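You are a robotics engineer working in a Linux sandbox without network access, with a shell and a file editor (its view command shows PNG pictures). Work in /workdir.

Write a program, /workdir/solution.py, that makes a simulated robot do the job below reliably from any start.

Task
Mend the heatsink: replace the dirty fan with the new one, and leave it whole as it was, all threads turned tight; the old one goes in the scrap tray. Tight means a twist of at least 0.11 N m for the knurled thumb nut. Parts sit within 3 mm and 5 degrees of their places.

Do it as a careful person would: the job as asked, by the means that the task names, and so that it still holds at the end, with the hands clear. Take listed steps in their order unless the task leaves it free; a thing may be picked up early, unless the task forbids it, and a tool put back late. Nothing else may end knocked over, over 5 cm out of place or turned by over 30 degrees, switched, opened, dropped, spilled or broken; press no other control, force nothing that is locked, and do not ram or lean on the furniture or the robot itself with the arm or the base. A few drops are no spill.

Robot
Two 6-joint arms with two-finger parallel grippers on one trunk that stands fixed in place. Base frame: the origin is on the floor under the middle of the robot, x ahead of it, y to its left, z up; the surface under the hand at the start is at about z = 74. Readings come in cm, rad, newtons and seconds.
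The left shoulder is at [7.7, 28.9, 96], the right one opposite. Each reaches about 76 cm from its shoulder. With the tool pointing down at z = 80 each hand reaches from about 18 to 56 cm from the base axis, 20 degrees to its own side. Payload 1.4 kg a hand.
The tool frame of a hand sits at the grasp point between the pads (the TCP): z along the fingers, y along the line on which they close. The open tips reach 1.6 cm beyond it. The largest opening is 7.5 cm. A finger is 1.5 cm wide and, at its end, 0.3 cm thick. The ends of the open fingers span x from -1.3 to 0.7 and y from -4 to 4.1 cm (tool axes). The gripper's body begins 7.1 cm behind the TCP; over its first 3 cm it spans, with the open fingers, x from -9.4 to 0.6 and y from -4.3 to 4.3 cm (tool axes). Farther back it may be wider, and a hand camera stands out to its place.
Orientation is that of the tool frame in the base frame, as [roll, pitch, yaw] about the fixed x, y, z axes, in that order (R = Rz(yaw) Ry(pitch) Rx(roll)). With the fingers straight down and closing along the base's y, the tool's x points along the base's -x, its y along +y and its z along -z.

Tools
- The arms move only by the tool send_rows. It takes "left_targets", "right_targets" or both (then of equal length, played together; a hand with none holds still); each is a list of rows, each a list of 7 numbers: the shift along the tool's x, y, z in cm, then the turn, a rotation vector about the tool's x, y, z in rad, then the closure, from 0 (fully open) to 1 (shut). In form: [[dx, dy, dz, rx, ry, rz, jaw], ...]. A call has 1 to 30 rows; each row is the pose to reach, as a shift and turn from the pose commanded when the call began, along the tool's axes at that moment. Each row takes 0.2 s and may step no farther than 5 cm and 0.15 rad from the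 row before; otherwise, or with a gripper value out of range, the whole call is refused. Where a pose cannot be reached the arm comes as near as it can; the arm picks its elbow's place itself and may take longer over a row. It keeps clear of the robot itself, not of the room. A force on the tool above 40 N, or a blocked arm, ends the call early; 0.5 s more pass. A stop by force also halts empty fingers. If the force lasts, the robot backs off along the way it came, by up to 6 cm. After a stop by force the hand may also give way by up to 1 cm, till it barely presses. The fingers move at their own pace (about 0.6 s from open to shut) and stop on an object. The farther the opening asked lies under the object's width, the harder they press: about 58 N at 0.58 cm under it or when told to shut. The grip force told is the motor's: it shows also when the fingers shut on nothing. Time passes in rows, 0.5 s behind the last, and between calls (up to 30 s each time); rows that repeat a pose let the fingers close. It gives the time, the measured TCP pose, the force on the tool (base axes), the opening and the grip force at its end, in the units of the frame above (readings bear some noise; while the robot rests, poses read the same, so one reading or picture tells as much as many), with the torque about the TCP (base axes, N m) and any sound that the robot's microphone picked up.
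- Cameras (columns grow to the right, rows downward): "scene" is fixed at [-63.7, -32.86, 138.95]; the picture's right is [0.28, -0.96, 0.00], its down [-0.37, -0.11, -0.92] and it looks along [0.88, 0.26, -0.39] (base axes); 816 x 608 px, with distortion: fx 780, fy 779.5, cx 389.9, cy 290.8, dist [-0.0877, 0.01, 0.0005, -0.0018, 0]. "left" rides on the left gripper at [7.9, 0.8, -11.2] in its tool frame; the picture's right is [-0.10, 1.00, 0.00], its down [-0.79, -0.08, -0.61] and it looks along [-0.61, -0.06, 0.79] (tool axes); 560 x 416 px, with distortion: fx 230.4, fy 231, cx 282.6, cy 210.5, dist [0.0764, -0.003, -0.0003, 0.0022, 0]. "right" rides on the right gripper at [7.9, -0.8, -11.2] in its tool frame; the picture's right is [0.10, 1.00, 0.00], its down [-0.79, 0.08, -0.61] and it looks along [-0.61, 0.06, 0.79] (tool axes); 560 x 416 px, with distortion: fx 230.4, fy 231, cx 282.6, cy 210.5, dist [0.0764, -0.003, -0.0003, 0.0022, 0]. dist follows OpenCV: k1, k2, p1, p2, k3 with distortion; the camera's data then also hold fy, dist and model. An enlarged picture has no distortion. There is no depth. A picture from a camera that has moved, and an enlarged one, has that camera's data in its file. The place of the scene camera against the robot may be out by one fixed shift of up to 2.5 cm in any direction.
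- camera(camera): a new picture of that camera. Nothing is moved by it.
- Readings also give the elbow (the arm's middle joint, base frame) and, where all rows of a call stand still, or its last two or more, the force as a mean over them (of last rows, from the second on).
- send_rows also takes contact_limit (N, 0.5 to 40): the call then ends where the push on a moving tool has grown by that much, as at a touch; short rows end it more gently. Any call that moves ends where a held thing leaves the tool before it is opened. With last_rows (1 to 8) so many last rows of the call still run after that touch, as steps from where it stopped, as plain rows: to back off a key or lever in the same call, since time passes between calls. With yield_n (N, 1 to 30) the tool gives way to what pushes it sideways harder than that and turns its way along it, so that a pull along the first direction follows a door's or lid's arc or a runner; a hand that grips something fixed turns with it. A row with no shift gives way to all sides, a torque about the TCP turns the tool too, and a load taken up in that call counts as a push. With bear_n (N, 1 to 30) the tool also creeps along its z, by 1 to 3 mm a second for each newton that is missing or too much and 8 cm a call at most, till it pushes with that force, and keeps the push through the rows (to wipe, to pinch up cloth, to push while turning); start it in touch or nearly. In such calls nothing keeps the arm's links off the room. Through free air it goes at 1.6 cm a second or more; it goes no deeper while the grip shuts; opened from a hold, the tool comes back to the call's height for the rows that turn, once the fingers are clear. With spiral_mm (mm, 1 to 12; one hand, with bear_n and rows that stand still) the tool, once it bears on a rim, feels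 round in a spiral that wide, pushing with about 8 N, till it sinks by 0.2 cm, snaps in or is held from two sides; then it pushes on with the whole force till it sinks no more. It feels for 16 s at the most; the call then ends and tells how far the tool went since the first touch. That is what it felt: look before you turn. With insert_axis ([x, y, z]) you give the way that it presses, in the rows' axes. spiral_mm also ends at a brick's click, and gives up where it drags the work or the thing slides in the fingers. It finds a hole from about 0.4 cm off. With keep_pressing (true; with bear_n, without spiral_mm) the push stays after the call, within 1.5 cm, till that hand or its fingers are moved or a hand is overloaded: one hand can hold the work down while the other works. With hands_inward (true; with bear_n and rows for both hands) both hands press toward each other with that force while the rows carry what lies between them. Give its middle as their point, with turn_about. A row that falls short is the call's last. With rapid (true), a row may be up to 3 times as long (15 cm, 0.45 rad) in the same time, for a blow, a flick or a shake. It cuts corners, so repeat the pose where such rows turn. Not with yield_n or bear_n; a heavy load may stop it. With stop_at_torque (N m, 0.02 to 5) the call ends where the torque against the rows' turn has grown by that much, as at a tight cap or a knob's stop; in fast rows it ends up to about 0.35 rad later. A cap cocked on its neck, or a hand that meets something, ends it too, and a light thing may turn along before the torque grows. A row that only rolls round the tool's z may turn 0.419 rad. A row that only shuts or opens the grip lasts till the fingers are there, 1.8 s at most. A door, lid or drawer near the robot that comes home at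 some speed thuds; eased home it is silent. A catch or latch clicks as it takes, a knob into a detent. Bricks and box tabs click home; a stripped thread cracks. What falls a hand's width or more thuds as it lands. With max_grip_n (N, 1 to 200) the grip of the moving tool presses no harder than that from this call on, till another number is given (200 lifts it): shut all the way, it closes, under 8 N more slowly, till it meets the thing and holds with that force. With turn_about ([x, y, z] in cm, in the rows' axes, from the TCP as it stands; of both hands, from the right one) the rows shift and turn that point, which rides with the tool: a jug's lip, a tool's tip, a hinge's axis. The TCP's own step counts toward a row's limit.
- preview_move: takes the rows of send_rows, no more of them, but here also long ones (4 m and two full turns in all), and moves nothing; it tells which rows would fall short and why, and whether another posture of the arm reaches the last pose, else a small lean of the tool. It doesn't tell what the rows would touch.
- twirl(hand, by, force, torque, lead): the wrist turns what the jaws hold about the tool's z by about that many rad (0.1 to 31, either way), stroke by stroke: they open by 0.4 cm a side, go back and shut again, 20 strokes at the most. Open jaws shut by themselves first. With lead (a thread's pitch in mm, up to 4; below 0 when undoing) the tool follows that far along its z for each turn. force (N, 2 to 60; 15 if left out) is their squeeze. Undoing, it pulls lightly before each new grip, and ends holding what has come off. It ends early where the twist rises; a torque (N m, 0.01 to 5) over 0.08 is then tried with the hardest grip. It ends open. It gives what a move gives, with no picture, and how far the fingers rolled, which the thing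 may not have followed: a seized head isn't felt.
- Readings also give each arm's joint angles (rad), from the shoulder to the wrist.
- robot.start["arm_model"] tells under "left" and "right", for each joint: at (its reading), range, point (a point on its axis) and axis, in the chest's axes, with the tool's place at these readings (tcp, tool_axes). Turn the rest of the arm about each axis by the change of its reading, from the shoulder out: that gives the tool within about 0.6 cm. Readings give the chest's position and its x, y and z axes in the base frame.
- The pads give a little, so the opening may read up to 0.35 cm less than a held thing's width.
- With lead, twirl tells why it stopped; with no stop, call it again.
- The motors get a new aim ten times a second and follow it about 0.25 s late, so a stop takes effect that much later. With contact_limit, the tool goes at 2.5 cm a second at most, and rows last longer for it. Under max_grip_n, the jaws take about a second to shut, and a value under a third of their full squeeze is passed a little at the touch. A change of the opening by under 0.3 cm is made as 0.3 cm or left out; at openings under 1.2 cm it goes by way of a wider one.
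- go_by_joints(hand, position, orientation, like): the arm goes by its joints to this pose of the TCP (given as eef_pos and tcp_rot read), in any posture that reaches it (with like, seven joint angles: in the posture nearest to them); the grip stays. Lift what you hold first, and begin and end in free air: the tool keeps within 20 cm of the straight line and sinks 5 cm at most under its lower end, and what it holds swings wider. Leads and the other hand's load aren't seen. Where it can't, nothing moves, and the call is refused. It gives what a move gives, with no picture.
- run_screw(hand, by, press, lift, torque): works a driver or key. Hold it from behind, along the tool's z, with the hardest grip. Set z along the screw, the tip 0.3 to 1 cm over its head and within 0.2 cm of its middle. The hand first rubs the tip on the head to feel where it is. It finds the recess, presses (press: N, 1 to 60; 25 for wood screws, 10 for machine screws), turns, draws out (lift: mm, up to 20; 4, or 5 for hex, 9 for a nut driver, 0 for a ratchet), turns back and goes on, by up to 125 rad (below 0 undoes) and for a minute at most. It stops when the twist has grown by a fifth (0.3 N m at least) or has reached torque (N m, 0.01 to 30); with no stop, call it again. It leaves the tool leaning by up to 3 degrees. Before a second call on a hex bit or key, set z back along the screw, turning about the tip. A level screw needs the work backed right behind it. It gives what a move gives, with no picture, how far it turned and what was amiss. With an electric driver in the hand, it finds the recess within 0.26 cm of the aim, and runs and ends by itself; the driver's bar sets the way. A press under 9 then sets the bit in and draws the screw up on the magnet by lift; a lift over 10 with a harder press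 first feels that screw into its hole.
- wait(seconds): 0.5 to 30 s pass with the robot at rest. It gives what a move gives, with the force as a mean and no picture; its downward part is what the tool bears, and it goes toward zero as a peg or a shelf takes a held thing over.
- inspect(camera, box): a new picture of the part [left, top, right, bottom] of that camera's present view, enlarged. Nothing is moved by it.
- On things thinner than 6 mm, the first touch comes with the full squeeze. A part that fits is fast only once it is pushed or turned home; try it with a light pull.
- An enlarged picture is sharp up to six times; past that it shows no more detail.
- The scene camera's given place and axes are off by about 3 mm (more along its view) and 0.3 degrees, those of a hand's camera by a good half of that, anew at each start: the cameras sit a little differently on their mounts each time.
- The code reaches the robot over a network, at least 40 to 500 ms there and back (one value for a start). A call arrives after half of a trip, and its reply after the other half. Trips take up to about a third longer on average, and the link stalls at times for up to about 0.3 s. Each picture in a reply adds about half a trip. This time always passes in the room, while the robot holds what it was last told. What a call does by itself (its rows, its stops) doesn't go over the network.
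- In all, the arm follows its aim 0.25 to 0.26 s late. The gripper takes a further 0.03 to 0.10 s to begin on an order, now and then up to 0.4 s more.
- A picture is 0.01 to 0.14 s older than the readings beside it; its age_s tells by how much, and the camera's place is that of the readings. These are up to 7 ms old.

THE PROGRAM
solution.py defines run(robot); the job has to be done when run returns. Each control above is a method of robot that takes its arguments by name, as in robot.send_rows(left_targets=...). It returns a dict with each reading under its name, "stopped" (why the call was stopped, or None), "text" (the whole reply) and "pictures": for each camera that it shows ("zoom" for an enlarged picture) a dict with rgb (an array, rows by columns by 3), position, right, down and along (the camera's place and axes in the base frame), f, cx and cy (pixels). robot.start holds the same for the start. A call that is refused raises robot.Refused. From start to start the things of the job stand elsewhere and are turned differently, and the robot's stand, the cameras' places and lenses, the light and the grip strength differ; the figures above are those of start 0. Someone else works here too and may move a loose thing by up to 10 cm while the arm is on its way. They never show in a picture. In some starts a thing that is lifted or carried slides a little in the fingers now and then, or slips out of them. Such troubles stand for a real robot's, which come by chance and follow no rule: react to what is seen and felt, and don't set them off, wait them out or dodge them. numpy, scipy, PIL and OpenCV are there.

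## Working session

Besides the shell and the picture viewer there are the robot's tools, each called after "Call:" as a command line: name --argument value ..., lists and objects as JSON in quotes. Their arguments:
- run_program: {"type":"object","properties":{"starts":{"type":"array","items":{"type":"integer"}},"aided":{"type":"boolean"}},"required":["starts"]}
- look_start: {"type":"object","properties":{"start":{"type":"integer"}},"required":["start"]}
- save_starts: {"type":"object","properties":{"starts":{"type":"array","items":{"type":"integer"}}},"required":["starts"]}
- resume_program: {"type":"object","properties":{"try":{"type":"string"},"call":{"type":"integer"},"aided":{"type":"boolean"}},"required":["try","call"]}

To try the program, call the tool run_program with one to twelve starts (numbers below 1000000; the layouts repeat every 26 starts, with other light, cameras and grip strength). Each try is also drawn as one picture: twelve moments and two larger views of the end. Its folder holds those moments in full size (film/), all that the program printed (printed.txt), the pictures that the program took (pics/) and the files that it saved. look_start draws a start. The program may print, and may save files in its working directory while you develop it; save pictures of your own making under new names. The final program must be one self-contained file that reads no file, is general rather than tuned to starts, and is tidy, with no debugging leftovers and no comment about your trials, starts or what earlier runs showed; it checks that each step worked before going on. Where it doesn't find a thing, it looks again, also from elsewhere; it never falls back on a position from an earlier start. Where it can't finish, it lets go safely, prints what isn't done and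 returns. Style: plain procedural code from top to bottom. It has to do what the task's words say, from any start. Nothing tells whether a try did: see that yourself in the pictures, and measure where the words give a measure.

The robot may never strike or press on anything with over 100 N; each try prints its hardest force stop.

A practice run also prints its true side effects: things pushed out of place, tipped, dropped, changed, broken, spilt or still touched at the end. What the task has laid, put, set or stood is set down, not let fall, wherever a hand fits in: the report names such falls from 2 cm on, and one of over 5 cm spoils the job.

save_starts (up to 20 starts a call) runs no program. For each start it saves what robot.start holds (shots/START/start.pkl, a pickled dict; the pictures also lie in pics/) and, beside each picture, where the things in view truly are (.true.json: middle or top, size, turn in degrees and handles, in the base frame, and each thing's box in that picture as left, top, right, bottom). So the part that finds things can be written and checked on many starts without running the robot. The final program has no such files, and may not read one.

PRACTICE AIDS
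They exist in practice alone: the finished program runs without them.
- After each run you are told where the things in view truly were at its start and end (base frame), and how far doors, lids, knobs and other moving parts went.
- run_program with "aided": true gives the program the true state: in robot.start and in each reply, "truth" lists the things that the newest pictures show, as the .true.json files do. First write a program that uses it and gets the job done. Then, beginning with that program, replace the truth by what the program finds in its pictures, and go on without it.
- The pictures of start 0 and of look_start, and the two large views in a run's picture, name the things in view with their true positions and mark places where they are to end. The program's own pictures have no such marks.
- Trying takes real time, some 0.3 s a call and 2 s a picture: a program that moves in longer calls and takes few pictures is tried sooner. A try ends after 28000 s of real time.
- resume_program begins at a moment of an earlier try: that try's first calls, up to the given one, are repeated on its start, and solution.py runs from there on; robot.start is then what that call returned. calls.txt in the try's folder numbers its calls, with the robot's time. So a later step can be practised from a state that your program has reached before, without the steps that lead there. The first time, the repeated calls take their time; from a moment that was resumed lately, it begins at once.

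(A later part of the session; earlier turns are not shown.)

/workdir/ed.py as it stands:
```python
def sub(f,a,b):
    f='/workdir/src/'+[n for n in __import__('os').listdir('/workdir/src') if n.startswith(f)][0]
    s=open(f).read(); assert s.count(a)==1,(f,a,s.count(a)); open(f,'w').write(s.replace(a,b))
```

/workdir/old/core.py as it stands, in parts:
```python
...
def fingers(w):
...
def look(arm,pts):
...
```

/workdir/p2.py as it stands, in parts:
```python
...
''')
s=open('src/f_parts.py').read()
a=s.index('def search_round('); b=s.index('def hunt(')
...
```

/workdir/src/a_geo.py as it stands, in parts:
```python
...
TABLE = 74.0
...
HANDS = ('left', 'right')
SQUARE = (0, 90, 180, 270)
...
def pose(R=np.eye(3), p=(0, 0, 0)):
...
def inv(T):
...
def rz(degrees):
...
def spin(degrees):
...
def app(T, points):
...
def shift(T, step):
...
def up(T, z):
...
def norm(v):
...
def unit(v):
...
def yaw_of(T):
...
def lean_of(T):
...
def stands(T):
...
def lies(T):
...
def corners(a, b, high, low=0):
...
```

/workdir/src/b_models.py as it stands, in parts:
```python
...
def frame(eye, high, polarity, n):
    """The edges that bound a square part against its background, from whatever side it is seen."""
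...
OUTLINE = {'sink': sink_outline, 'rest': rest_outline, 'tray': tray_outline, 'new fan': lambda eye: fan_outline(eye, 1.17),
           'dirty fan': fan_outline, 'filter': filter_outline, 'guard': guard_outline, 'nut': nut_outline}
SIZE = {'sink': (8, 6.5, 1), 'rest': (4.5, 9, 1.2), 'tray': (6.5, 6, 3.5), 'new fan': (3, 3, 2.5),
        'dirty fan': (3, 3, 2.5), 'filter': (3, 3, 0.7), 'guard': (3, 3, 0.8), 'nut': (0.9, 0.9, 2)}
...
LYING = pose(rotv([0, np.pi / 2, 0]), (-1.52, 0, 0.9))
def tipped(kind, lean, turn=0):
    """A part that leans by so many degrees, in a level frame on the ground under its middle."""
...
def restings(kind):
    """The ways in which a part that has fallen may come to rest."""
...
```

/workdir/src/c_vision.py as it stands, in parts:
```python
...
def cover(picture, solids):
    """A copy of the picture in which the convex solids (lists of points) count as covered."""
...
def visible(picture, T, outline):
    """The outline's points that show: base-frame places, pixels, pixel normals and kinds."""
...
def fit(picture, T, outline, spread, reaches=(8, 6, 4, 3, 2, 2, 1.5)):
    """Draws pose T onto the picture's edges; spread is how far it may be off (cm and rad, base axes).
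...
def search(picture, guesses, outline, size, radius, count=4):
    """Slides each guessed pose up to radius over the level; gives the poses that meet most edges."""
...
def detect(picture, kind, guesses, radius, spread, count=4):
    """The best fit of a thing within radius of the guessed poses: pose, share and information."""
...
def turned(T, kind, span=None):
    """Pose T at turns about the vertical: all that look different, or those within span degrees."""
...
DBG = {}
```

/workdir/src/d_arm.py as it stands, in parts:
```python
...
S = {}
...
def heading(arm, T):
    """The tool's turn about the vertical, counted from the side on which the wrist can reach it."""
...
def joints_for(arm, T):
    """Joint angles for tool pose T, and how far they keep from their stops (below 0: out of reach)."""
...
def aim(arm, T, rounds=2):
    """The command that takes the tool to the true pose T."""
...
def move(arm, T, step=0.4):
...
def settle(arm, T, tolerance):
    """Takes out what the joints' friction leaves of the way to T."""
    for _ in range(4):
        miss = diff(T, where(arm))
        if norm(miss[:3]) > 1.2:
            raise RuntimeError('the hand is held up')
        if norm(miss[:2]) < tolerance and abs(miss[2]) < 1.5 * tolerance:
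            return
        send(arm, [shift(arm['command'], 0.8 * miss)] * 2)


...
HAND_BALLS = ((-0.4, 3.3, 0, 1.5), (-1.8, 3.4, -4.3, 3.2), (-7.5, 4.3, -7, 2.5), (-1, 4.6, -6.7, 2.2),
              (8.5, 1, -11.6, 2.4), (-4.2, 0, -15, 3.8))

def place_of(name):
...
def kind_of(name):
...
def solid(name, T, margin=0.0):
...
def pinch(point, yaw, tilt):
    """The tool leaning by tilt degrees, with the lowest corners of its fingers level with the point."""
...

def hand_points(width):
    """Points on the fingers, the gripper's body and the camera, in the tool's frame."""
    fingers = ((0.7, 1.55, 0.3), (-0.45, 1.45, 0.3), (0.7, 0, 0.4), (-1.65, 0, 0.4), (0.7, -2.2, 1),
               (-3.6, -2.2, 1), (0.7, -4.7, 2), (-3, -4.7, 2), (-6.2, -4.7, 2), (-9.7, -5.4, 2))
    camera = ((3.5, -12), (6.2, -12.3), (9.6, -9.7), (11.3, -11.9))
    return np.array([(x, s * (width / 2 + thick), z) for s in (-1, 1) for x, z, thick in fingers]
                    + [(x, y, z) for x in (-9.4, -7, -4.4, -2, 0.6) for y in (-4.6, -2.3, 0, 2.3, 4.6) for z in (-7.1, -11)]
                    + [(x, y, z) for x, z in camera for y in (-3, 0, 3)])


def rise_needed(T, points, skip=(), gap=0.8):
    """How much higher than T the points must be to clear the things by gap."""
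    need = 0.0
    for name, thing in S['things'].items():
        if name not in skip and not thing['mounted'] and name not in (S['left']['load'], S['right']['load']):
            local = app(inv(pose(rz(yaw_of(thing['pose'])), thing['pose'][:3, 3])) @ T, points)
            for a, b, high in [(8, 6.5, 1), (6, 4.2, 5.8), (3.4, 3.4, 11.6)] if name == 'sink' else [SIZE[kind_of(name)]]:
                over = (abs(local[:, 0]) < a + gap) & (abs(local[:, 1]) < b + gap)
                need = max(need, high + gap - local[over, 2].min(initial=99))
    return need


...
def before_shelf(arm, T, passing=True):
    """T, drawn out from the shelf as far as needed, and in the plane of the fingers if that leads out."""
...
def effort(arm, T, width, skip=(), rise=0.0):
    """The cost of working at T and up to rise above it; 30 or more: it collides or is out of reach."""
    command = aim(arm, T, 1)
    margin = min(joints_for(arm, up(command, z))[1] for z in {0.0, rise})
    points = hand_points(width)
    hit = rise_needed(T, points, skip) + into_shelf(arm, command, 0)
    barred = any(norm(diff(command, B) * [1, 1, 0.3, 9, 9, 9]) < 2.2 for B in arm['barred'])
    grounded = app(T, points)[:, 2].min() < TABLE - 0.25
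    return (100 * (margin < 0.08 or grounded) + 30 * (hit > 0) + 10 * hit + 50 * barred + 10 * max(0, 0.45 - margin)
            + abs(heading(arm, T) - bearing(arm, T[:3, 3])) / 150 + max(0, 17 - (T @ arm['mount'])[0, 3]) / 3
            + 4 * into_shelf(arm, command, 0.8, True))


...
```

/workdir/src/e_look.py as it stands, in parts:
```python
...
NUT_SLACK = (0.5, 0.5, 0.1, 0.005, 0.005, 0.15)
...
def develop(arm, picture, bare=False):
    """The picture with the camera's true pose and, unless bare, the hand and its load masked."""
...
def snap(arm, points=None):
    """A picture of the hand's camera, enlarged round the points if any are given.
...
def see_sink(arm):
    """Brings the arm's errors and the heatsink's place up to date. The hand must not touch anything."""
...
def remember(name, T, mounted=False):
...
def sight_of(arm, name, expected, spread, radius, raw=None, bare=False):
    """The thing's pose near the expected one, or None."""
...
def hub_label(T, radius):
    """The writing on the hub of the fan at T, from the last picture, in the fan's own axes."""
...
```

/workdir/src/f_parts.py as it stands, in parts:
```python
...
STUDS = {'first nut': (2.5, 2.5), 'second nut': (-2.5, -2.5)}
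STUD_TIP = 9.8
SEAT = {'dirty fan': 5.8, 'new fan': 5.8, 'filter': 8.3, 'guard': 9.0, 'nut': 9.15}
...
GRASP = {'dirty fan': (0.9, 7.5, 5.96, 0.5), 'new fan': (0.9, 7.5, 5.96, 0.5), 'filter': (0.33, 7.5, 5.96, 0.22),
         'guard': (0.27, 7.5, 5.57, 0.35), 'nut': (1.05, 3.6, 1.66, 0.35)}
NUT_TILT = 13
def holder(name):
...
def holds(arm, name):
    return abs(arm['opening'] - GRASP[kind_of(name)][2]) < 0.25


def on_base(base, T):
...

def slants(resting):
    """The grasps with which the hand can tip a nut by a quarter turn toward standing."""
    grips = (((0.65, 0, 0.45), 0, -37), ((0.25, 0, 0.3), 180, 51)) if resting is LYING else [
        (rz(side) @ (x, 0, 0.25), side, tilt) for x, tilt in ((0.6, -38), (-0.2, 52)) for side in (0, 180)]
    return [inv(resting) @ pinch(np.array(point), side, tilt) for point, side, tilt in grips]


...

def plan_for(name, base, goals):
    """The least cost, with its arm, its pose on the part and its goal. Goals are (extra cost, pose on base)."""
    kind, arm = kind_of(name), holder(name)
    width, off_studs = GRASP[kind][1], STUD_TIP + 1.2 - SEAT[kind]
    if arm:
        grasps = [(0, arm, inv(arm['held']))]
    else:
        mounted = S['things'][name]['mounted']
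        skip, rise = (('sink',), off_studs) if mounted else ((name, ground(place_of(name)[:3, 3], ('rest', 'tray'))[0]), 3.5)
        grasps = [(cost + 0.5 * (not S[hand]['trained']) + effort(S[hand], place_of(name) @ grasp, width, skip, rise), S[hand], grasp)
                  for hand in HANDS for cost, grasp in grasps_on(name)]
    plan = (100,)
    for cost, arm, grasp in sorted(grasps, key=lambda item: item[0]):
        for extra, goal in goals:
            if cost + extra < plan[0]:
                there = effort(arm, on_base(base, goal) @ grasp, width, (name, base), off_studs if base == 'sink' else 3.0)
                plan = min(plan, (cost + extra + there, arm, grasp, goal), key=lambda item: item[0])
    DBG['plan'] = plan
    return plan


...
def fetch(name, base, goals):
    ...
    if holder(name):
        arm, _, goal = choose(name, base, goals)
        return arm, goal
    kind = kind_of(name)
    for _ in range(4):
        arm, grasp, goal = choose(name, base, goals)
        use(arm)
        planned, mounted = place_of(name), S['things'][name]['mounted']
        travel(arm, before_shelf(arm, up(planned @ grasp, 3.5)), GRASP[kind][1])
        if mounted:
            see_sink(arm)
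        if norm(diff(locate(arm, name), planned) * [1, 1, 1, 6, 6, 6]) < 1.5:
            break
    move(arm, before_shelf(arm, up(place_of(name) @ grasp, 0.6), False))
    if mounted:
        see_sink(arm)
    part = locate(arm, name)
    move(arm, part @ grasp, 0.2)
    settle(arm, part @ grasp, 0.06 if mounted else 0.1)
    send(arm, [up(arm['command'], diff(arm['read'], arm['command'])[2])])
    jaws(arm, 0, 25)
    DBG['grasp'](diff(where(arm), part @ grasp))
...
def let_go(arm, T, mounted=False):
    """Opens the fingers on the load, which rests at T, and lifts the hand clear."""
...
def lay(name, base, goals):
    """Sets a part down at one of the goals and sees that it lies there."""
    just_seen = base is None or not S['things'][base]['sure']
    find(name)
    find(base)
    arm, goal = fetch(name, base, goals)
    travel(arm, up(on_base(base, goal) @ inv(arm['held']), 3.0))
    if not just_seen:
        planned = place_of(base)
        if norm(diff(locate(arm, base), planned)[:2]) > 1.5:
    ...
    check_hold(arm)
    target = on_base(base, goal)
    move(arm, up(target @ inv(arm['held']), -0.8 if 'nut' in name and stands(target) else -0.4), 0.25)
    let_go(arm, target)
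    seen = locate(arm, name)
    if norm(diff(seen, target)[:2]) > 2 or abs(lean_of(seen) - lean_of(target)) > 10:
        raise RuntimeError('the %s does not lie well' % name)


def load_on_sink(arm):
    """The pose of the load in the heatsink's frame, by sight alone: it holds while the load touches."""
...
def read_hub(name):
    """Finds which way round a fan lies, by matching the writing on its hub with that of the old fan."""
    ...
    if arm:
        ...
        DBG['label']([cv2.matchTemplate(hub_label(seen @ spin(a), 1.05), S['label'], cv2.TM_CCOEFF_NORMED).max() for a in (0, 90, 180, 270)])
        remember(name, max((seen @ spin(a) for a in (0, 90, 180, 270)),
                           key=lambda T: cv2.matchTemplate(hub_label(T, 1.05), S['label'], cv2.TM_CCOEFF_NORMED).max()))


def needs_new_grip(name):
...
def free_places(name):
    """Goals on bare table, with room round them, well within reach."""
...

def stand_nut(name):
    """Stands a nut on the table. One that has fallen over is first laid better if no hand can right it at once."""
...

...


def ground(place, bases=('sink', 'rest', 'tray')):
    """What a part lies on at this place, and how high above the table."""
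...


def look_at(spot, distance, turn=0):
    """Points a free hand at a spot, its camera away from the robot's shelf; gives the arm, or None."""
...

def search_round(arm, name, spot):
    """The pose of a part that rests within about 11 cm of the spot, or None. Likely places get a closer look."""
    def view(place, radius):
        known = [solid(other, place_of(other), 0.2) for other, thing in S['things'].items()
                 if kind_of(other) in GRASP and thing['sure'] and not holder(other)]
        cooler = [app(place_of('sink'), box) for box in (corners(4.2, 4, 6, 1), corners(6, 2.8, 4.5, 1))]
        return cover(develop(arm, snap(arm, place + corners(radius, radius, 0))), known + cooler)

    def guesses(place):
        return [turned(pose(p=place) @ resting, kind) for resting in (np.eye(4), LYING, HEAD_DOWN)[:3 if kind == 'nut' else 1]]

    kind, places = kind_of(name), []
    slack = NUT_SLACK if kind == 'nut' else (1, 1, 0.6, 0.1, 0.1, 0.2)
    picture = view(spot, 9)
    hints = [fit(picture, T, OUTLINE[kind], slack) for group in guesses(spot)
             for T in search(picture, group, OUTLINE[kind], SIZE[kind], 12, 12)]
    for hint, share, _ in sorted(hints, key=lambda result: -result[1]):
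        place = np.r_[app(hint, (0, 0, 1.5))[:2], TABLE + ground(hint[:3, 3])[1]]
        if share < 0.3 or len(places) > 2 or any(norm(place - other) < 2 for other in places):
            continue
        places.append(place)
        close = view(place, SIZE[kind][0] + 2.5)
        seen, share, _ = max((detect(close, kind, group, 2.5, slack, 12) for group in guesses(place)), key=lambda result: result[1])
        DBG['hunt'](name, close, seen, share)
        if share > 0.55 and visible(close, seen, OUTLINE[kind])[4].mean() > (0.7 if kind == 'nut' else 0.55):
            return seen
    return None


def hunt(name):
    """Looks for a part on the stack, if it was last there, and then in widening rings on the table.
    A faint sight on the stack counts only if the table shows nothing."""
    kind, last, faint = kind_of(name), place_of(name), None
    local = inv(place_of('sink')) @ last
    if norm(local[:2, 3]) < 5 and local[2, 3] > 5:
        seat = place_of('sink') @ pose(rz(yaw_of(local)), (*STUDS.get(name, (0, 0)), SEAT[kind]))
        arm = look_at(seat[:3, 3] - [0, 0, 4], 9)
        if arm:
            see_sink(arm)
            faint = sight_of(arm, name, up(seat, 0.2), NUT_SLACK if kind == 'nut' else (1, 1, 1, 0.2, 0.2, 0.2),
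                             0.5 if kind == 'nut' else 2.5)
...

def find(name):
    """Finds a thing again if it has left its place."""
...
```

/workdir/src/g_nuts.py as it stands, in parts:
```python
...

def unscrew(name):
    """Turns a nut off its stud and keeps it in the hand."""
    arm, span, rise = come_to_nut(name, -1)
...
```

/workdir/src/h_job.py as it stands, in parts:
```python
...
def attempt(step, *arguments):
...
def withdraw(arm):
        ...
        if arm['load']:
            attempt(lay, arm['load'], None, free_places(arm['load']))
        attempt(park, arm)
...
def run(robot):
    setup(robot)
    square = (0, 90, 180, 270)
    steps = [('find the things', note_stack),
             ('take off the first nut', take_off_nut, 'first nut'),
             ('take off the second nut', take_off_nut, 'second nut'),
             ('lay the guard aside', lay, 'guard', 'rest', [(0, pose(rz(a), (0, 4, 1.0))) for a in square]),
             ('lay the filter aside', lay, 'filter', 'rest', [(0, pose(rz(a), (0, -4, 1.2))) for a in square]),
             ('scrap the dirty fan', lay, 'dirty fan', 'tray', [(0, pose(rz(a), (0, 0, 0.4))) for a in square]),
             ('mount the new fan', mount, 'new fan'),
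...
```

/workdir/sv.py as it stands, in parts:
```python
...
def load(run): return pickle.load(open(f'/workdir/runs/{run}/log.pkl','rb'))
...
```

```bash
cd /workdir && cat > t1.py <<'EOF'
from sv import *
S.update(pickle.load(open('runs/048_start325/ck237.pkl','rb')))
arm=S['left']; print(np.array(arm['model']['range'])); print(np.array(arm['model']['point'])); print(arm['model']['tcp'])
for x,y in ((30,10),(36,0),(30,-5),(40,20),(48,-20)):
    for t in (-38,50,-58,70,76):
        print((x,y),t,' '.join(f"{max(joints_for(S[h],pinch(np.array([x,y,78.]),a,t))[1] for h in HANDS):5.2f}" for a in range(0,360,30)))
EOF
python3 t1.py
```

```text
[[-2.58  3.02]
 [-1.54  2.06]
 [ 0.    0.  ]
 [ 0.03  3.05]
 [-1.54  1.54]
 [ 0.03  3.11]
 [-2.06  2.06]]
[[ 6.   30.   -4.09]
 [ 7.45 28.62  0.  ]
 [ 7.45 28.62  0.  ]
 [12.67 23.67 25.4 ]
 [30.96  6.33 26.54]
 [33.84  3.59 19.15]
 [31.    6.32 15.61]]
[26.68, 6.37, 2.48]
(30, 10) -38  0.24  0.88  0.90  0.27 -0.86  0.57  0.18  0.63  0.99  0.43  0.34  0.53
(30, 10) 50  0.72  0.95  0.84  0.97  0.71  0.13 -0.73 -0.36  0.23  0.52  0.24  0.26
(30, 10) -58 -0.73  0.16  0.62  0.37 -0.98 -0.04  0.17  0.56  0.52 -0.43  0.34 -1.00
(30, 10) 70  0.38  0.52  0.30  0.55  0.36 -1.00 -1.00 -0.71 -0.25  0.37 -0.17 -0.37
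(30, 10) 76  0.28  0.27  0.07  0.30  0.26 -1.00 -1.00 -0.82 -0.47  0.26 -0.54 -0.75
(36, 0) -38 -1.00  0.29  0.87 -0.16  0.30  0.58 -0.11  0.58  0.30 -0.16  0.87  0.29
(36, 0) 50  0.84  0.68  0.68  0.84  0.51 -0.20 -1.00 -0.20  0.51  0.84  0.68  0.68
(36, 0) -58 -1.00 -1.00  0.54 -0.30 -1.00  0.54 -0.20  0.54 -1.00 -0.30  0.54 -1.00
(36, 0) 70  0.54  0.32  0.22  0.54  0.21 -1.00 -1.00 -1.00  0.21  0.54  0.22  0.32
(36, 0) 76  0.46  0.04 -0.03  0.46  0.02 -1.00 -1.00 -1.00  0.02  0.46 -0.03  0.04
(30, -5) -38  0.08  0.70  0.52  0.02  0.82  0.70  0.14  0.80 -0.35 -0.06  0.88  0.89
(30, -5) 50  0.74  0.36  0.35  0.57  0.45 -0.23 -0.65  0.02  0.69  0.80  0.66  0.74
(30, -5) -58 -1.00  0.04  0.52 -0.70  0.07  0.57  0.12  0.60 -1.00 -0.12  0.56  0.16
(30, -5) 70  0.45 -0.07 -0.10  0.41  0.05 -0.62 -1.00 -0.58  0.32  0.51  0.16  0.35
(30, -5) 76  0.36 -0.39 -0.43  0.39 -0.18 -0.77 -1.00 -1.00  0.22  0.25 -0.09  0.09
(40, 20) -38 -0.74  0.00  0.85  0.88 -0.08 -1.00  0.02  0.01  0.69  0.77 -0.07 -1.00
(40, 20) 50  0.42  0.78  0.85  0.73 -1.00 -1.00 -0.94 -0.64 -0.22  0.46  0.60  0.38
(40, 20) -58 -1.00 -1.00  0.12  0.55 -0.16 -1.00 -0.08 -0.02  0.57 -0.00  0.21 -1.00
(40, 20) 70  0.46  0.87  0.73  0.82  0.37 -1.00 -1.00 -1.00 -0.61  0.09  0.44 -0.06
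(40, 20) 76  0.39  0.66  0.53  0.76  0.27 -1.00 -1.00 -1.00 -0.83 -0.14  0.39 -0.38
(48, -20) -38 -1.00 -1.00 -1.00  0.29  0.54 -0.15 -0.81 -1.00 -0.12  0.88  0.12 -1.00
(48, -20) 50  0.71  0.72  0.82  0.47 -0.22 -1.00 -1.00 -1.00 -1.00  0.30  0.66  0.86
(48, -20) -58 -1.00 -1.00 -1.00 -0.73  0.53 -0.26 -0.27 -1.00 -0.25  0.54 -1.00 -1.00
(48, -20) 70  0.50  0.26  0.52  0.16 -1.00 -1.00 -1.00 -1.00 -1.00  0.67  0.87  0.83
(48, -20) 76  0.50  0.01  0.44 -0.04 -1.00 -1.00 -1.00 -1.00 -1.00  0.68  0.71  0.77
```

```bash
cd /workdir && python3 - <<'EOF'
from ed import sub
# arms
sub('d',"""        if norm(miss[:3]) > 1.2:
            raise""","""        if norm(miss[:3]) > 1.2:
            arm['barred'].append(arm['command'])
            raise""")
sub('d',"(8.5, 1, -11.6, 2.4), (-4.2, 0, -15, 3.8))","(8.5, 1, -11.6, 2.4), (-4.2, 0, -15, 3.8), (-4.3, 0, -23, 4.5))")
sub('d',"""\"\"\"Points on the fingers, the gripper's body and the camera, in the tool's frame.\"\"\"""","""\"\"\"Points on the fingers, the gripper's body, the wrist and the camera, in the tool's frame.\"\"\"""")
sub('d',"""                    + [(x, y, z) for x, z in camera for y in (-3, 0, 3)])""","""                    + [(x, y, z) for x in (-8, 0) for y in (-4, 0, 4) for z in (-15, -19, -23)]
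                    + [(x, y, z) for x, z in camera for y in (-3, 0, 3)])""")
sub('d',"""            for a, b, high in [(8, 6.5, 1), (6, 4.2, 5.8), (3.4, 3.4, 11.6)] if name == 'sink' else [SIZE[kind_of(name)]]:
""","""            box = (*SIZE[kind_of(name)][:2], solid(name, thing['pose'])[:, 2].max() - thing['pose'][2, 3])
            for a, b, high in [(8, 6.5, 1), (6, 4.2, 5.8), (3.4, 3.4, 11.6)] if name == 'sink' else [box]:
""")
sub('d',"""    command = aim(arm, T, 1)
    margin = min(""","""    if T[2, 2] > -0.2 or abs(T[2, 1]) > 0.7:
        return 200
    command = aim(arm, T, 1)
    margin = min(""")
sub('d',"""def hand_points(width):""","""def over(T, z):
    \"\"\"The tool z cm higher than at T, in the plane of its fingers.\"\"\"
    return shift(T, np.r_[z * unit([0, 0, 1] - T[2, 1] * T[:3, 1]), 0, 0, 0])


def hand_points(width):""")
# parts
sub('f',"""    return abs(arm['opening'] - GRASP[kind_of(name)][2]) < 0.25
""","""    eyelets = 0.35 if name == 'guard' and not stands(place_of(name)) else 0
    return -0.25 < arm['opening'] - GRASP[kind_of(name)][2] < 0.25 + eyelets
""")
s=open('src/f_parts.py').read()
a=s.index('def slants'); b=s.index('def plan_for')
s=s[:a]+'''def slants(kind, T):
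    """The grasps with which the hand can tip a part at pose T by a quarter turn or more toward standing."""
    if kind == 'nut' and lies(T):
        resting, grips = LYING, (((0.65, 0, 0.45), 0, -37), ((0.25, 0, 0.3), 180, 51))
    elif kind == 'nut':
        resting, grips = tipped(kind, 180), [(rz(side) @ (x, 0, 0.25), side, tilt) for x, tilt in ((0.6, -38), (-0.2, 52)) for side in (0, 180)]
    else:
        point = (1.2, 0, 0.9) if 'fan' in kind else (2.2, 0, 0.2)
        resting, grips = tipped(kind, 0 if lies(T) else 180), [(rz(side) @ point, side, -37) for side in SQUARE]
    return [inv(resting) @ pinch(np.array(point), side, tilt) for point, side, tilt in grips]


def grasps_on(name):
    """The tool's poses on a part, each with a cost. Close to the shelf, a fan may be taken off its middle."""
    kind, T = kind_of(name), place_of(name)
    if stands(T):
        return [(abs(tilt - 10) / 15 + 3 * abs(x), pinch(rz(side) @ (x, 0, GRASP[kind][0]), side, tilt))
                for tilt in ((NUT_TILT, 0, 26, -20) if kind == 'nut' else (8, 0, 16, 24, 31, 37, -10, -22, -34))
                for side in range(0, 360, 45 if kind == 'nut' else 90)
                for x in ((0, -2, 2) if 'fan' in kind and T[0, 3] < 24 else (0,))]
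    if kind == 'nut':
        faces, height, sides, tilts = [LYING if lies(T) else tipped(kind, 180)], 0.3, (0, 180), (0, 20)
    else:
        faces, height, sides = [tipped(kind, 180), np.eye(4)], 0.9 if 'fan' in kind else 0.1, SQUARE
        tilts = (8, 24, -8, -22, -37, -55, -72, -90)
    plain = [inv(face) @ pinch(np.array([0, 0, height]), side, tilt) for face in faces for side in sides for tilt in tilts]
    clear = [grasp for grasp in slants(kind, T) if not rise_needed(T @ grasp, hand_points(GRASP[kind][1]), (name,))]
    return [(0, grasp) for grasp in clear] + [(5 * (1 + (T @ grasp)[2, 2]), grasp) for grasp in plain]


'''+s[b:]
a=s.index('def stand_nut'); b=s.index('def ground')
s=s[:a]+'''def stand(name):
    """Sets a part down on the table the right way up. One that has tipped over is turned back in stages,
    and first laid better if no hand can reach round it. A flat part is tipped until it falls on its foot."""
    def tipping(T):
        return min(effort(S[hand], T @ grasp, GRASP[kind][1], (name,), 3.5) for hand in HANDS for grasp in slants(kind, T))

    kind = kind_of(name)
    for _ in range(5):
        now, goals, stages = place_of(name), free_places(name), []
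        for cost, T in [] if stands(now) else goals[:64]:
            if kind in ('filter', 'guard'):
                stages += [(cost + 15, up(T @ tipped(kind, 70, a), 0.7)) for a in SQUARE]
            else:
                sides = [T @ LYING] if kind == 'nut' else [T @ tipped(kind, 90, a) for a in SQUARE]
                stages += zip([cost + 15 + tipping(sides[0])] * 4, sides)
            if lean_of(now) > 90:
                stages.append((cost + 25 + tipping(T @ tipped(kind, 180)), T @ tipped(kind, 180)))
        if kind == 'nut' and lean_of(now) > 135 and not holder(name):
            remember(name, min((now @ spin(a) for a in range(0, 180, 30)), key=tipping))
        lay(name, None, goals + stages)
        if stands(place_of(name)):
            return
    raise RuntimeError('the %s cannot be stood up' % name)


def find_upright(name):
    find(name)
    if not stands(place_of(name)):
        stand(name)


def put_away(name, base, place):
    find_upright(name)
    lay(name, base, [(0, pose(rz(a), place)) for a in SQUARE])


'''+s[b:]
a=s.index('def search_round'); b=s.index('def find(name)')
s=s[:a]+'''def search_round(arm, name, spot):
    """The pose of a part that rests within about 11 cm of the spot, or None. Likely places get a closer look."""
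    def view(place, radius):
        known = [solid(other, place_of(other), 0.2) for other, thing in S['things'].items()
                 if kind_of(other) in GRASP and thing['sure'] and not holder(other)]
        cooler = [app(place_of('sink'), box) for box in (corners(4.2, 4, 6, 1), corners(6, 2.8, 4.5, 1))]
        raw = snap(arm, place + corners(radius, radius, 2 * SIZE[kind][0]))
        return cover(develop(arm, raw), known + cooler if spot[2] < TABLE + 3 else [])

    def telling(T):
        eye = app(inv(T), picture['camera'][:3, 3])
        return kind == 'nut' or abs(eye[2] - 1) > 0.3 * norm(eye)

    def guesses(place):
        groups = ([T for T in turned(pose(p=place) @ resting, kind) if telling(T)] for resting in restings(kind))
        return [group for group in groups if group]

    kind, places = kind_of(name), []
    slack, count = (NUT_SLACK, 12) if kind == 'nut' else ((1, 1, 1, 0.2, 0.2, 0.2), 3)
    picture = view(spot, 9)
    hints = [fit(picture, T, OUTLINE[kind], slack) for group in guesses(spot)
             for T in search(picture, group, OUTLINE[kind], SIZE[kind], 12, count)]
    for hint, share, _ in sorted(hints, key=lambda result: -result[1]):
        place = np.r_[solid(name, hint).mean(0)[:2], max(spot[2] - 0.3, TABLE + ground(hint[:3, 3])[1])]
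        if share < 0.3 or not telling(hint) or len(places) > 2 or any(norm(place - other) < 2 for other in places):
            continue
        places.append(place)
        close = view(place, SIZE[kind][0] + 2.5)
        groups = guesses(place) if kind == 'nut' else [[hint], [hint @ tipped(kind, 180)]]
        seen, share, _ = max((detect(close, kind, group, 2.5, slack, count) for group in groups), key=lambda result: result[1])
        DBG['hunt'](name, close, seen, share)
        if (share > (0.7 if kind == 'dirty fan' else 0.55) and solid(name, seen)[:, 2].mean() > spot[2] - 1
                and visible(close, seen, OUTLINE[kind])[4].mean() > (0.7 if kind == 'nut' else 0.55)):
            return seen
    return None


def search_stack(name):
    """The pose of a part on the studs or on top of them, or None, and whether it shows plainly."""
    kind, sink = kind_of(name), place_of('sink')
    seat = sink @ pose(rz(yaw_of(inv(sink) @ place_of(name))), (*STUDS.get(name, (0, 0)), SEAT[kind]))
    arm = look_at(seat[:3, 3] - [0, 0, 4], 9 if kind == 'nut' else 13)
    if not arm:
        return None, False
    see_sink(arm)
    seen = sight_of(arm, name, up(seat, 0.2), *((NUT_SLACK, 0.5) if kind == 'nut' else ((1, 1, 1, 0.2, 0.2, 0.2), 2.5)))
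    if seen is not None and seen[2, 3] < seat[2, 3] - 0.35:
        seen = None
    plain = seen is not None and S['share'] > 0.6
    for height in () if plain or kind == 'nut' else (SEAT[kind] + 0.8, STUD_TIP):
        perched = search_round(arm, name, app(sink, (0, 0, height)))
        if perched is not None and solid(name, perched)[:, 2].mean() > seat[2, 3]:
            return perched, True
    return seen, plain


def hunt(name):
    """Looks for a part on the stack, if it was last near there, and then in widening rings on the table.
    A faint sight on the stack counts only if the table shows nothing."""
    last = place_of(name)[:3, 3]
    local = app(inv(place_of('sink')), last)
    on_stack, plain = search_stack(name) if norm(local[:2]) < 8 and local[2] > 5 else (None, False)
    rings = ((0, 1, 0), (0, 1, 100), (0, 1, -100), (10, 6, 0), (10, 3, 100), (10, 3, -100), (21, 12, 0))
    for radius, count, turn in () if plain else rings:
        for k in range(count):
            spot = np.r_[last[:2], TABLE + 0.3] + rz(360 * k / count + turn) @ [radius, 0, 0]
            arm = spot[0] > 8 and look_at(np.maximum(spot, [19, -99, 0]), 16, turn)
            seen = search_round(arm, name, np.maximum(spot, [17, -99, 0])) if arm else None
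            if seen is not None:
                return remember(name, seen)
    if on_stack is None:
        raise RuntimeError('the %s is nowhere to be seen' % name)
    remember(name, on_stack, mounted=True)


'''+s[b:]
open('src/f_parts.py','w').write(s)
sub('f',"before_shelf(arm, up(planned @ grasp, 3.5))","before_shelf(arm, over(planned @ grasp, 3.5))")
sub('f',"before_shelf(arm, up(place_of(name) @ grasp, 0.6), False)","before_shelf(arm, over(place_of(name) @ grasp, 0.6), False)")
sub('f',"""    target = on_base(base, goal)
    move(arm, up(target @ inv(arm['held']), -0.8 if 'nut' in name and stands(target) else -0.4), 0.25)
    let_go(arm, target)
""","""    target = on_base(base, goal)
    topples = name in ('filter', 'guard') and lies(target)
    press = 0 if topples else 0.8 if 'nut' in name and stands(target) else 0.4
    move(arm, up(target @ inv(arm['held']), -press), 0.25)
    let_go(arm, target)
    if topples:
        S['things'][name]['sure'] = False
        return find(name)
""")
sub('f',"""    find(name)
    if name == 'new fan' and not holder(name) and not S['things'][name]['mounted']:
        read_hub(name)
    goals = [(20 * (a != 0), pose(rz(a), (0, 0, SEAT[name]))) for a in (0, 90, 180, 270)]""","""    find_upright(name)
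    if name == 'new fan' and not holder(name):
        read_hub(name)
    goals = [(20 * (a != 0), pose(rz(a), (0, 0, SEAT[name]))) for a in SQUARE]""")
sub('f',"""        remember(name, max((seen @ spin(a) for a in (0, 90, 180, 270)),
                           key=lambda T: cv2.matchTemplate(hub_label(T, 1.05), S['label'], cv2.TM_CCOEFF_NORMED).max()))""","""        likeness = [cv2.matchTemplate(hub_label(seen @ spin(a), 1.05), S['label'], cv2.TM_CCOEFF_NORMED).max() for a in SQUARE]
        S['things'][name]['pose'] = S['things'][name]['pose'] @ spin(SQUARE[np.argmax(likeness)])""")
sub('g',"""        unscrew(name)
    stand_nut(name)""","""        unscrew(name)
    stand(name)""")
sub('g',"""    find(name)
    if needs_new_grip(name) or not stands(place_of(name)):
        stand_nut(name)""","""    find_upright(name)
    if needs_new_grip(name):
        stand(name)""")
sub('h',"attempt(lay, arm['load'], None, free_places(arm['load']))","attempt(stand, arm['load'])")
sub('h',"    square = (0, 90, 180, 270)\n","")
sub('h',"lay, 'guard', 'rest', [(0, pose(rz(a), (0, 4, 1.0))) for a in square])","put_away, 'guard', 'rest', (0, 4, 1.0))")
sub('h',"lay, 'filter', 'rest', [(0, pose(rz(a), (0, -4, 1.2))) for a in square])","put_away, 'filter', 'rest', (0, -4, 1.2))")
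sub('h',"lay, 'dirty fan', 'tray', [(0, pose(rz(a), (0, 0, 0.4))) for a in square])","put_away, 'dirty fan', 'tray', (0, 0, 0.4))")
EOF
grep -n "HEAD_DOWN\|stand_nut" src/*; cat > t2.py <<'EOF'
from fl2 import *
import time,copy
DBG['plan']=None
B=pickle.load(open('fallen.pkl','rb')); D=pickle.load(open('fallenD.pkl','rb'))
poses={(r,n):T for r,n,i,p,T in D}
poses['049','new fan']=pose(rz(-43),(46.5,-1.1,75.1))@tipped('new fan',90)
def lay(name,base,goals):
    t=time.time(); c,arm,grasp,goal=plan_for(name,base,goals)+(None,)*(4-len(plan_for(name,base,goals)))
    if arm is None: print('   no plan'); raise RuntimeError('x')
    T=place_of(name)@grasp; G=goal@grasp
    print(f"   cost {c:.1f} {arm['name']} pick tilt {180-lean_of(T):.0f} roll {np.degrees(np.arcsin(T[2,1])):.0f} hd {heading(arm,T):.0f} -> lean {lean_of(goal):.0f} at {goal[:2,3]} tilt {180-lean_of(G):.0f} hd {heading(arm,G):.0f} low {app(G,hand_points(7.5))[:,2].min()-74:.2f} t {(time.time()-t)/2:.1f}")
    remember(name,pose(p=(*goal[:2,3],74)) if name in('filter','guard') and lies(goal) else goal)
for (run,name),T in poses.items():
    S.update(pickle.load(open('runs/048_start325/ck237.pkl' if run<'052' else 'runs/048_start328/ck231.pkl','rb')))
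    remember(name,T); print(run,name,round(lean_of(T))); t=time.time()
    try: stand(name)
    except RuntimeError as e: print('   ',e)
EOF
python3 t2.py
```

```text
049 guard 6Traceback (most recent call last):
  File "/workdir/t2.py", line 16, in <module>
    try: stand(name)
         ~~~~~^^^^^^
  File "/workdir/src/f_parts.py", line 286, in stand
    lay(name, None, goals + stages)
    ~~~^^^^^^^^^^^^^^^^^^^^^^^^^^^^
  File "/workdir/src/f_parts.py", line 138, in lay
    arm, goal = fetch(name, base, goals)
                ~~~~~^^^^^^^^^^^^^^^^^^^
  File "/workdir/src/f_parts.py", line 96, in fetch
    travel(arm, before_shelf(arm, over(planned @ grasp, 3.5)), GRASP[kind][1])
    ~~~~~~^^^^^^^^^^^^^^^^^^^^^^^^^^^^^^^^^^^^^^^^^^^^^^^^^^^^^^^^^^^^^^^^^^^^
  File "/workdir/src/d_arm.py", line 330, in travel
    go(arm, T, width)
    ~~^^^^^^^^^^^^^^^
  File "/workdir/src/d_arm.py", line 311, in go
    send(arm, commands[:1], 1.0)
    ~~~~^^^^^^^^^^^^^^^^^^^^^^^^
  File "/workdir/src/d_arm.py", line 159, in send
    reply = call('send_rows', **{arm['name'] + '_targets': rows}, **options)
  File "/workdir/src/d_arm.py", line 40, in call
    return note(getattr(S['robot'], control)(**arguments))
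                        ~^^^^^^^^^
KeyError: 'robot'
```

```bash
cd /workdir; ls; wc -l src/*; cat mk.sh; cat t2.py; cat drop.txt; cat rs.py; cat lib.py
```

```text
G.pkl
ba1.pkl
calls.py
det1.py
drop.txt
e1.py
e2.py
e3.py
e4.py
e5.py
ed.py
fallen.pkl
fallenD.pkl
fits.pkl
fl.py
fl2.py
fl3.py
fl4.py
fl5.py
fl6.py
geo0.py
geo1.py
geo2.py
geo3.py
geo4.py
geo5.py
lib.py
m1.png
m2.png
mk.sh
mont.py
notes.py
o0.txt
o1.txt
old
oor.py
p1.py
p2.py
ph.py
pics
plans.py
probeD.pkl
probe_run.txt
pv.py
rs.py
runs
shots
solution.py
src
start0
stop.txt
sv.py
t1.py
t10.py
t11.py
t12.py
t13.py
t14.py
t15.py
t16.py
t17.py
t18.py
t19.py
t2.py
t20.py
t21.py
t22.py
t23.py
t24.py
t3.py
t4.py
t5.py
t6.py
t7.py
t8.py
t9.py
uprightD.pkl
v2.pkl
v3.pkl
views.pkl
vis.py
   94 src/a_geo.py
  158 src/b_models.py
  177 src/c_vision.py
  330 src/d_arm.py
  234 src/e_look.py
  408 src/f_parts.py
  199 src/g_nuts.py
   73 src/h_job.py
   62 src/z_dev.py
 1735 total
cat src/[a-h]_*.py src/z_dev.py > solution.py; python3 -c "import solution"
from fl2 import *
import time,copy
DBG['plan']=None
B=pickle.load(open('fallen.pkl','rb')); D=pickle.load(open('fallenD.pkl','rb'))
poses={(r,n):T for r,n,i,p,T in D}
poses['049','new fan']=pose(rz(-43),(46.5,-1.1,75.1))@tipped('new fan',90)
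def lay(name,base,goals):
    t=time.time(); c,arm,grasp,goal=plan_for(name,base,goals)+(None,)*(4-len(plan_for(name,base,goals)))
    if arm is None: print('   no plan'); raise RuntimeError('x')
    T=place_of(name)@grasp; G=goal@grasp
    print(f"   cost {c:.1f} {arm['name']} pick tilt {180-lean_of(T):.0f} roll {np.degrees(np.arcsin(T[2,1])):.0f} hd {heading(arm,T):.0f} -> lean {lean_of(goal):.0f} at {goal[:2,3]} tilt {180-lean_of(G):.0f} hd {heading(arm,G):.0f} low {app(G,hand_points(7.5))[:,2].min()-74:.2f} t {(time.time()-t)/2:.1f}")
    remember(name,pose(p=(*goal[:2,3],74)) if name in('filter','guard') and lies(goal) else goal)
for (run,name),T in poses.items():
    S.update(pickle.load(open('runs/048_start325/ck237.pkl' if run<'052' else 'runs/048_start328/ck231.pkl','rb')))
    remember(name,T); print(run,name,round(lean_of(T))); t=time.time()
    try: stand(name)
    except RuntimeError as e: print('   ',e)
def _photos(name,spot):
    for turn in (0,100,-100):
        arm=look_at(np.maximum(spot,[19,-99,0]),16,turn)
        if arm:
            p=develop(arm,snap(arm,spot+corners(9,9,6)))
            LOG[-1].setdefault('sights',[]).append(dict(pic=_small(p),name=name,T=pose(p=spot),share=0,things={k:place_of(k) for k in S['things']},truth=LOG[-1]['r'].get('truth')))
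            say('photo',name)
def _run(robot):
    setup(robot); rng=np.random.default_rng(SEED); A0=rng.uniform(0,360)
    for name in ('guard','filter','dirty fan','new fan'):
        try:
            arm,goal=fetch(name,'rest',[(0,pose(rz(a),(0,0,1.2))) for a in (0,90,180,270)])
            sink=place_of('sink'); part=where(arm)@arm['held']
            d=rz(A0+{'guard':0,'filter':180,'dirty fan':90,'new fan':270}[name]+rng.uniform(-15,15))@[rng.uniform(4.2,6.5),0,0]
            T=pose(rz(yaw_of(part)+rng.uniform(-25,25)),sink[:3,3]+d+[0,0,13.2])
            travel(arm,T@inv(arm['held']))
            jaws(arm,7.5); arm['load']=None; remember(name,pose(p=(*T[:2,3],TABLE))); lift(arm)
            _photos(name,np.r_[T[:2,3]+d[:2]*.5,TABLE+.3])
        except RuntimeError as e: say('ERR',name,str(e)); recover()
    for h in HANDS: park(S[h])
# python3 rs.py RUN ck [call [code]] : builds solution.py that resumes with that checkpoint's state (call must be a picture or wait)
import sys,pickle,zlib,base64,os,numpy as np
os.system('sh mk.sh')
from sv import *
S.update(pickle.load(open(f'runs/{sys.argv[1]}/ck{sys.argv[2]}.pkl','rb')))
n=sys.argv[3] if len(sys.argv)>3 else sys.argv[2]
if n!=sys.argv[2]:
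    L=load(sys.argv[1])['log']
    for l in L[int(sys.argv[2]):int(n)]:
        note(l['r'])
        for h in HANDS:
            if h+'_targets' in l['kw']: S[h]['width']=7.5*(1-l['kw'][h+'_targets'][-1][6])
    for h in HANDS: S[h]['command']=L[int(n)-1]['cmd'][h]
if len(sys.argv)>4: exec(sys.argv[4])
for h in ('left','right'): S[h]['lens']=dict(S[h]['lens'],rgb=np.zeros_like(S[h]['lens']['rgb']))
open('solution.py','a').write('RESUME=(%r,%s)\n'%(base64.b64encode(zlib.compress(pickle.dumps(dict(S)))).decode(),n))
import pickle,glob,sys
for f in sorted(glob.glob('/workdir/src/[a-h]_*.py')): exec(compile(open(f).read(),f,'exec'))
np.set_printoptions(precision=2,suppress=True,linewidth=200)
from mont import mont
def draw(pic,T,outline,o=None,k=1.5,inl=None):
    if o is None:
        im=pic['rgb'][:,:,::-1]; im=(255*(im/255.)**.7).astype(np.uint8)
        o=cv2.resize(im,None,fx=k,fy=k,interpolation=cv2.INTER_CUBIC)
    uv=visible(pic,T,outline)[1]
    for i,u in enumerate(uv):
        col=(0,255,0) if inl is None or len(inl)!=len(uv) or inl[i] else (255,0,255)
        cv2.circle(o,tuple(int(v*16) for v in (u+.5)*k-.5),16,col,-1,cv2.LINE_AA,4)
    return o
def label(o,t): cv2.putText(o,t,(4,20),0,.7,(0,255,255),2); return o
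```

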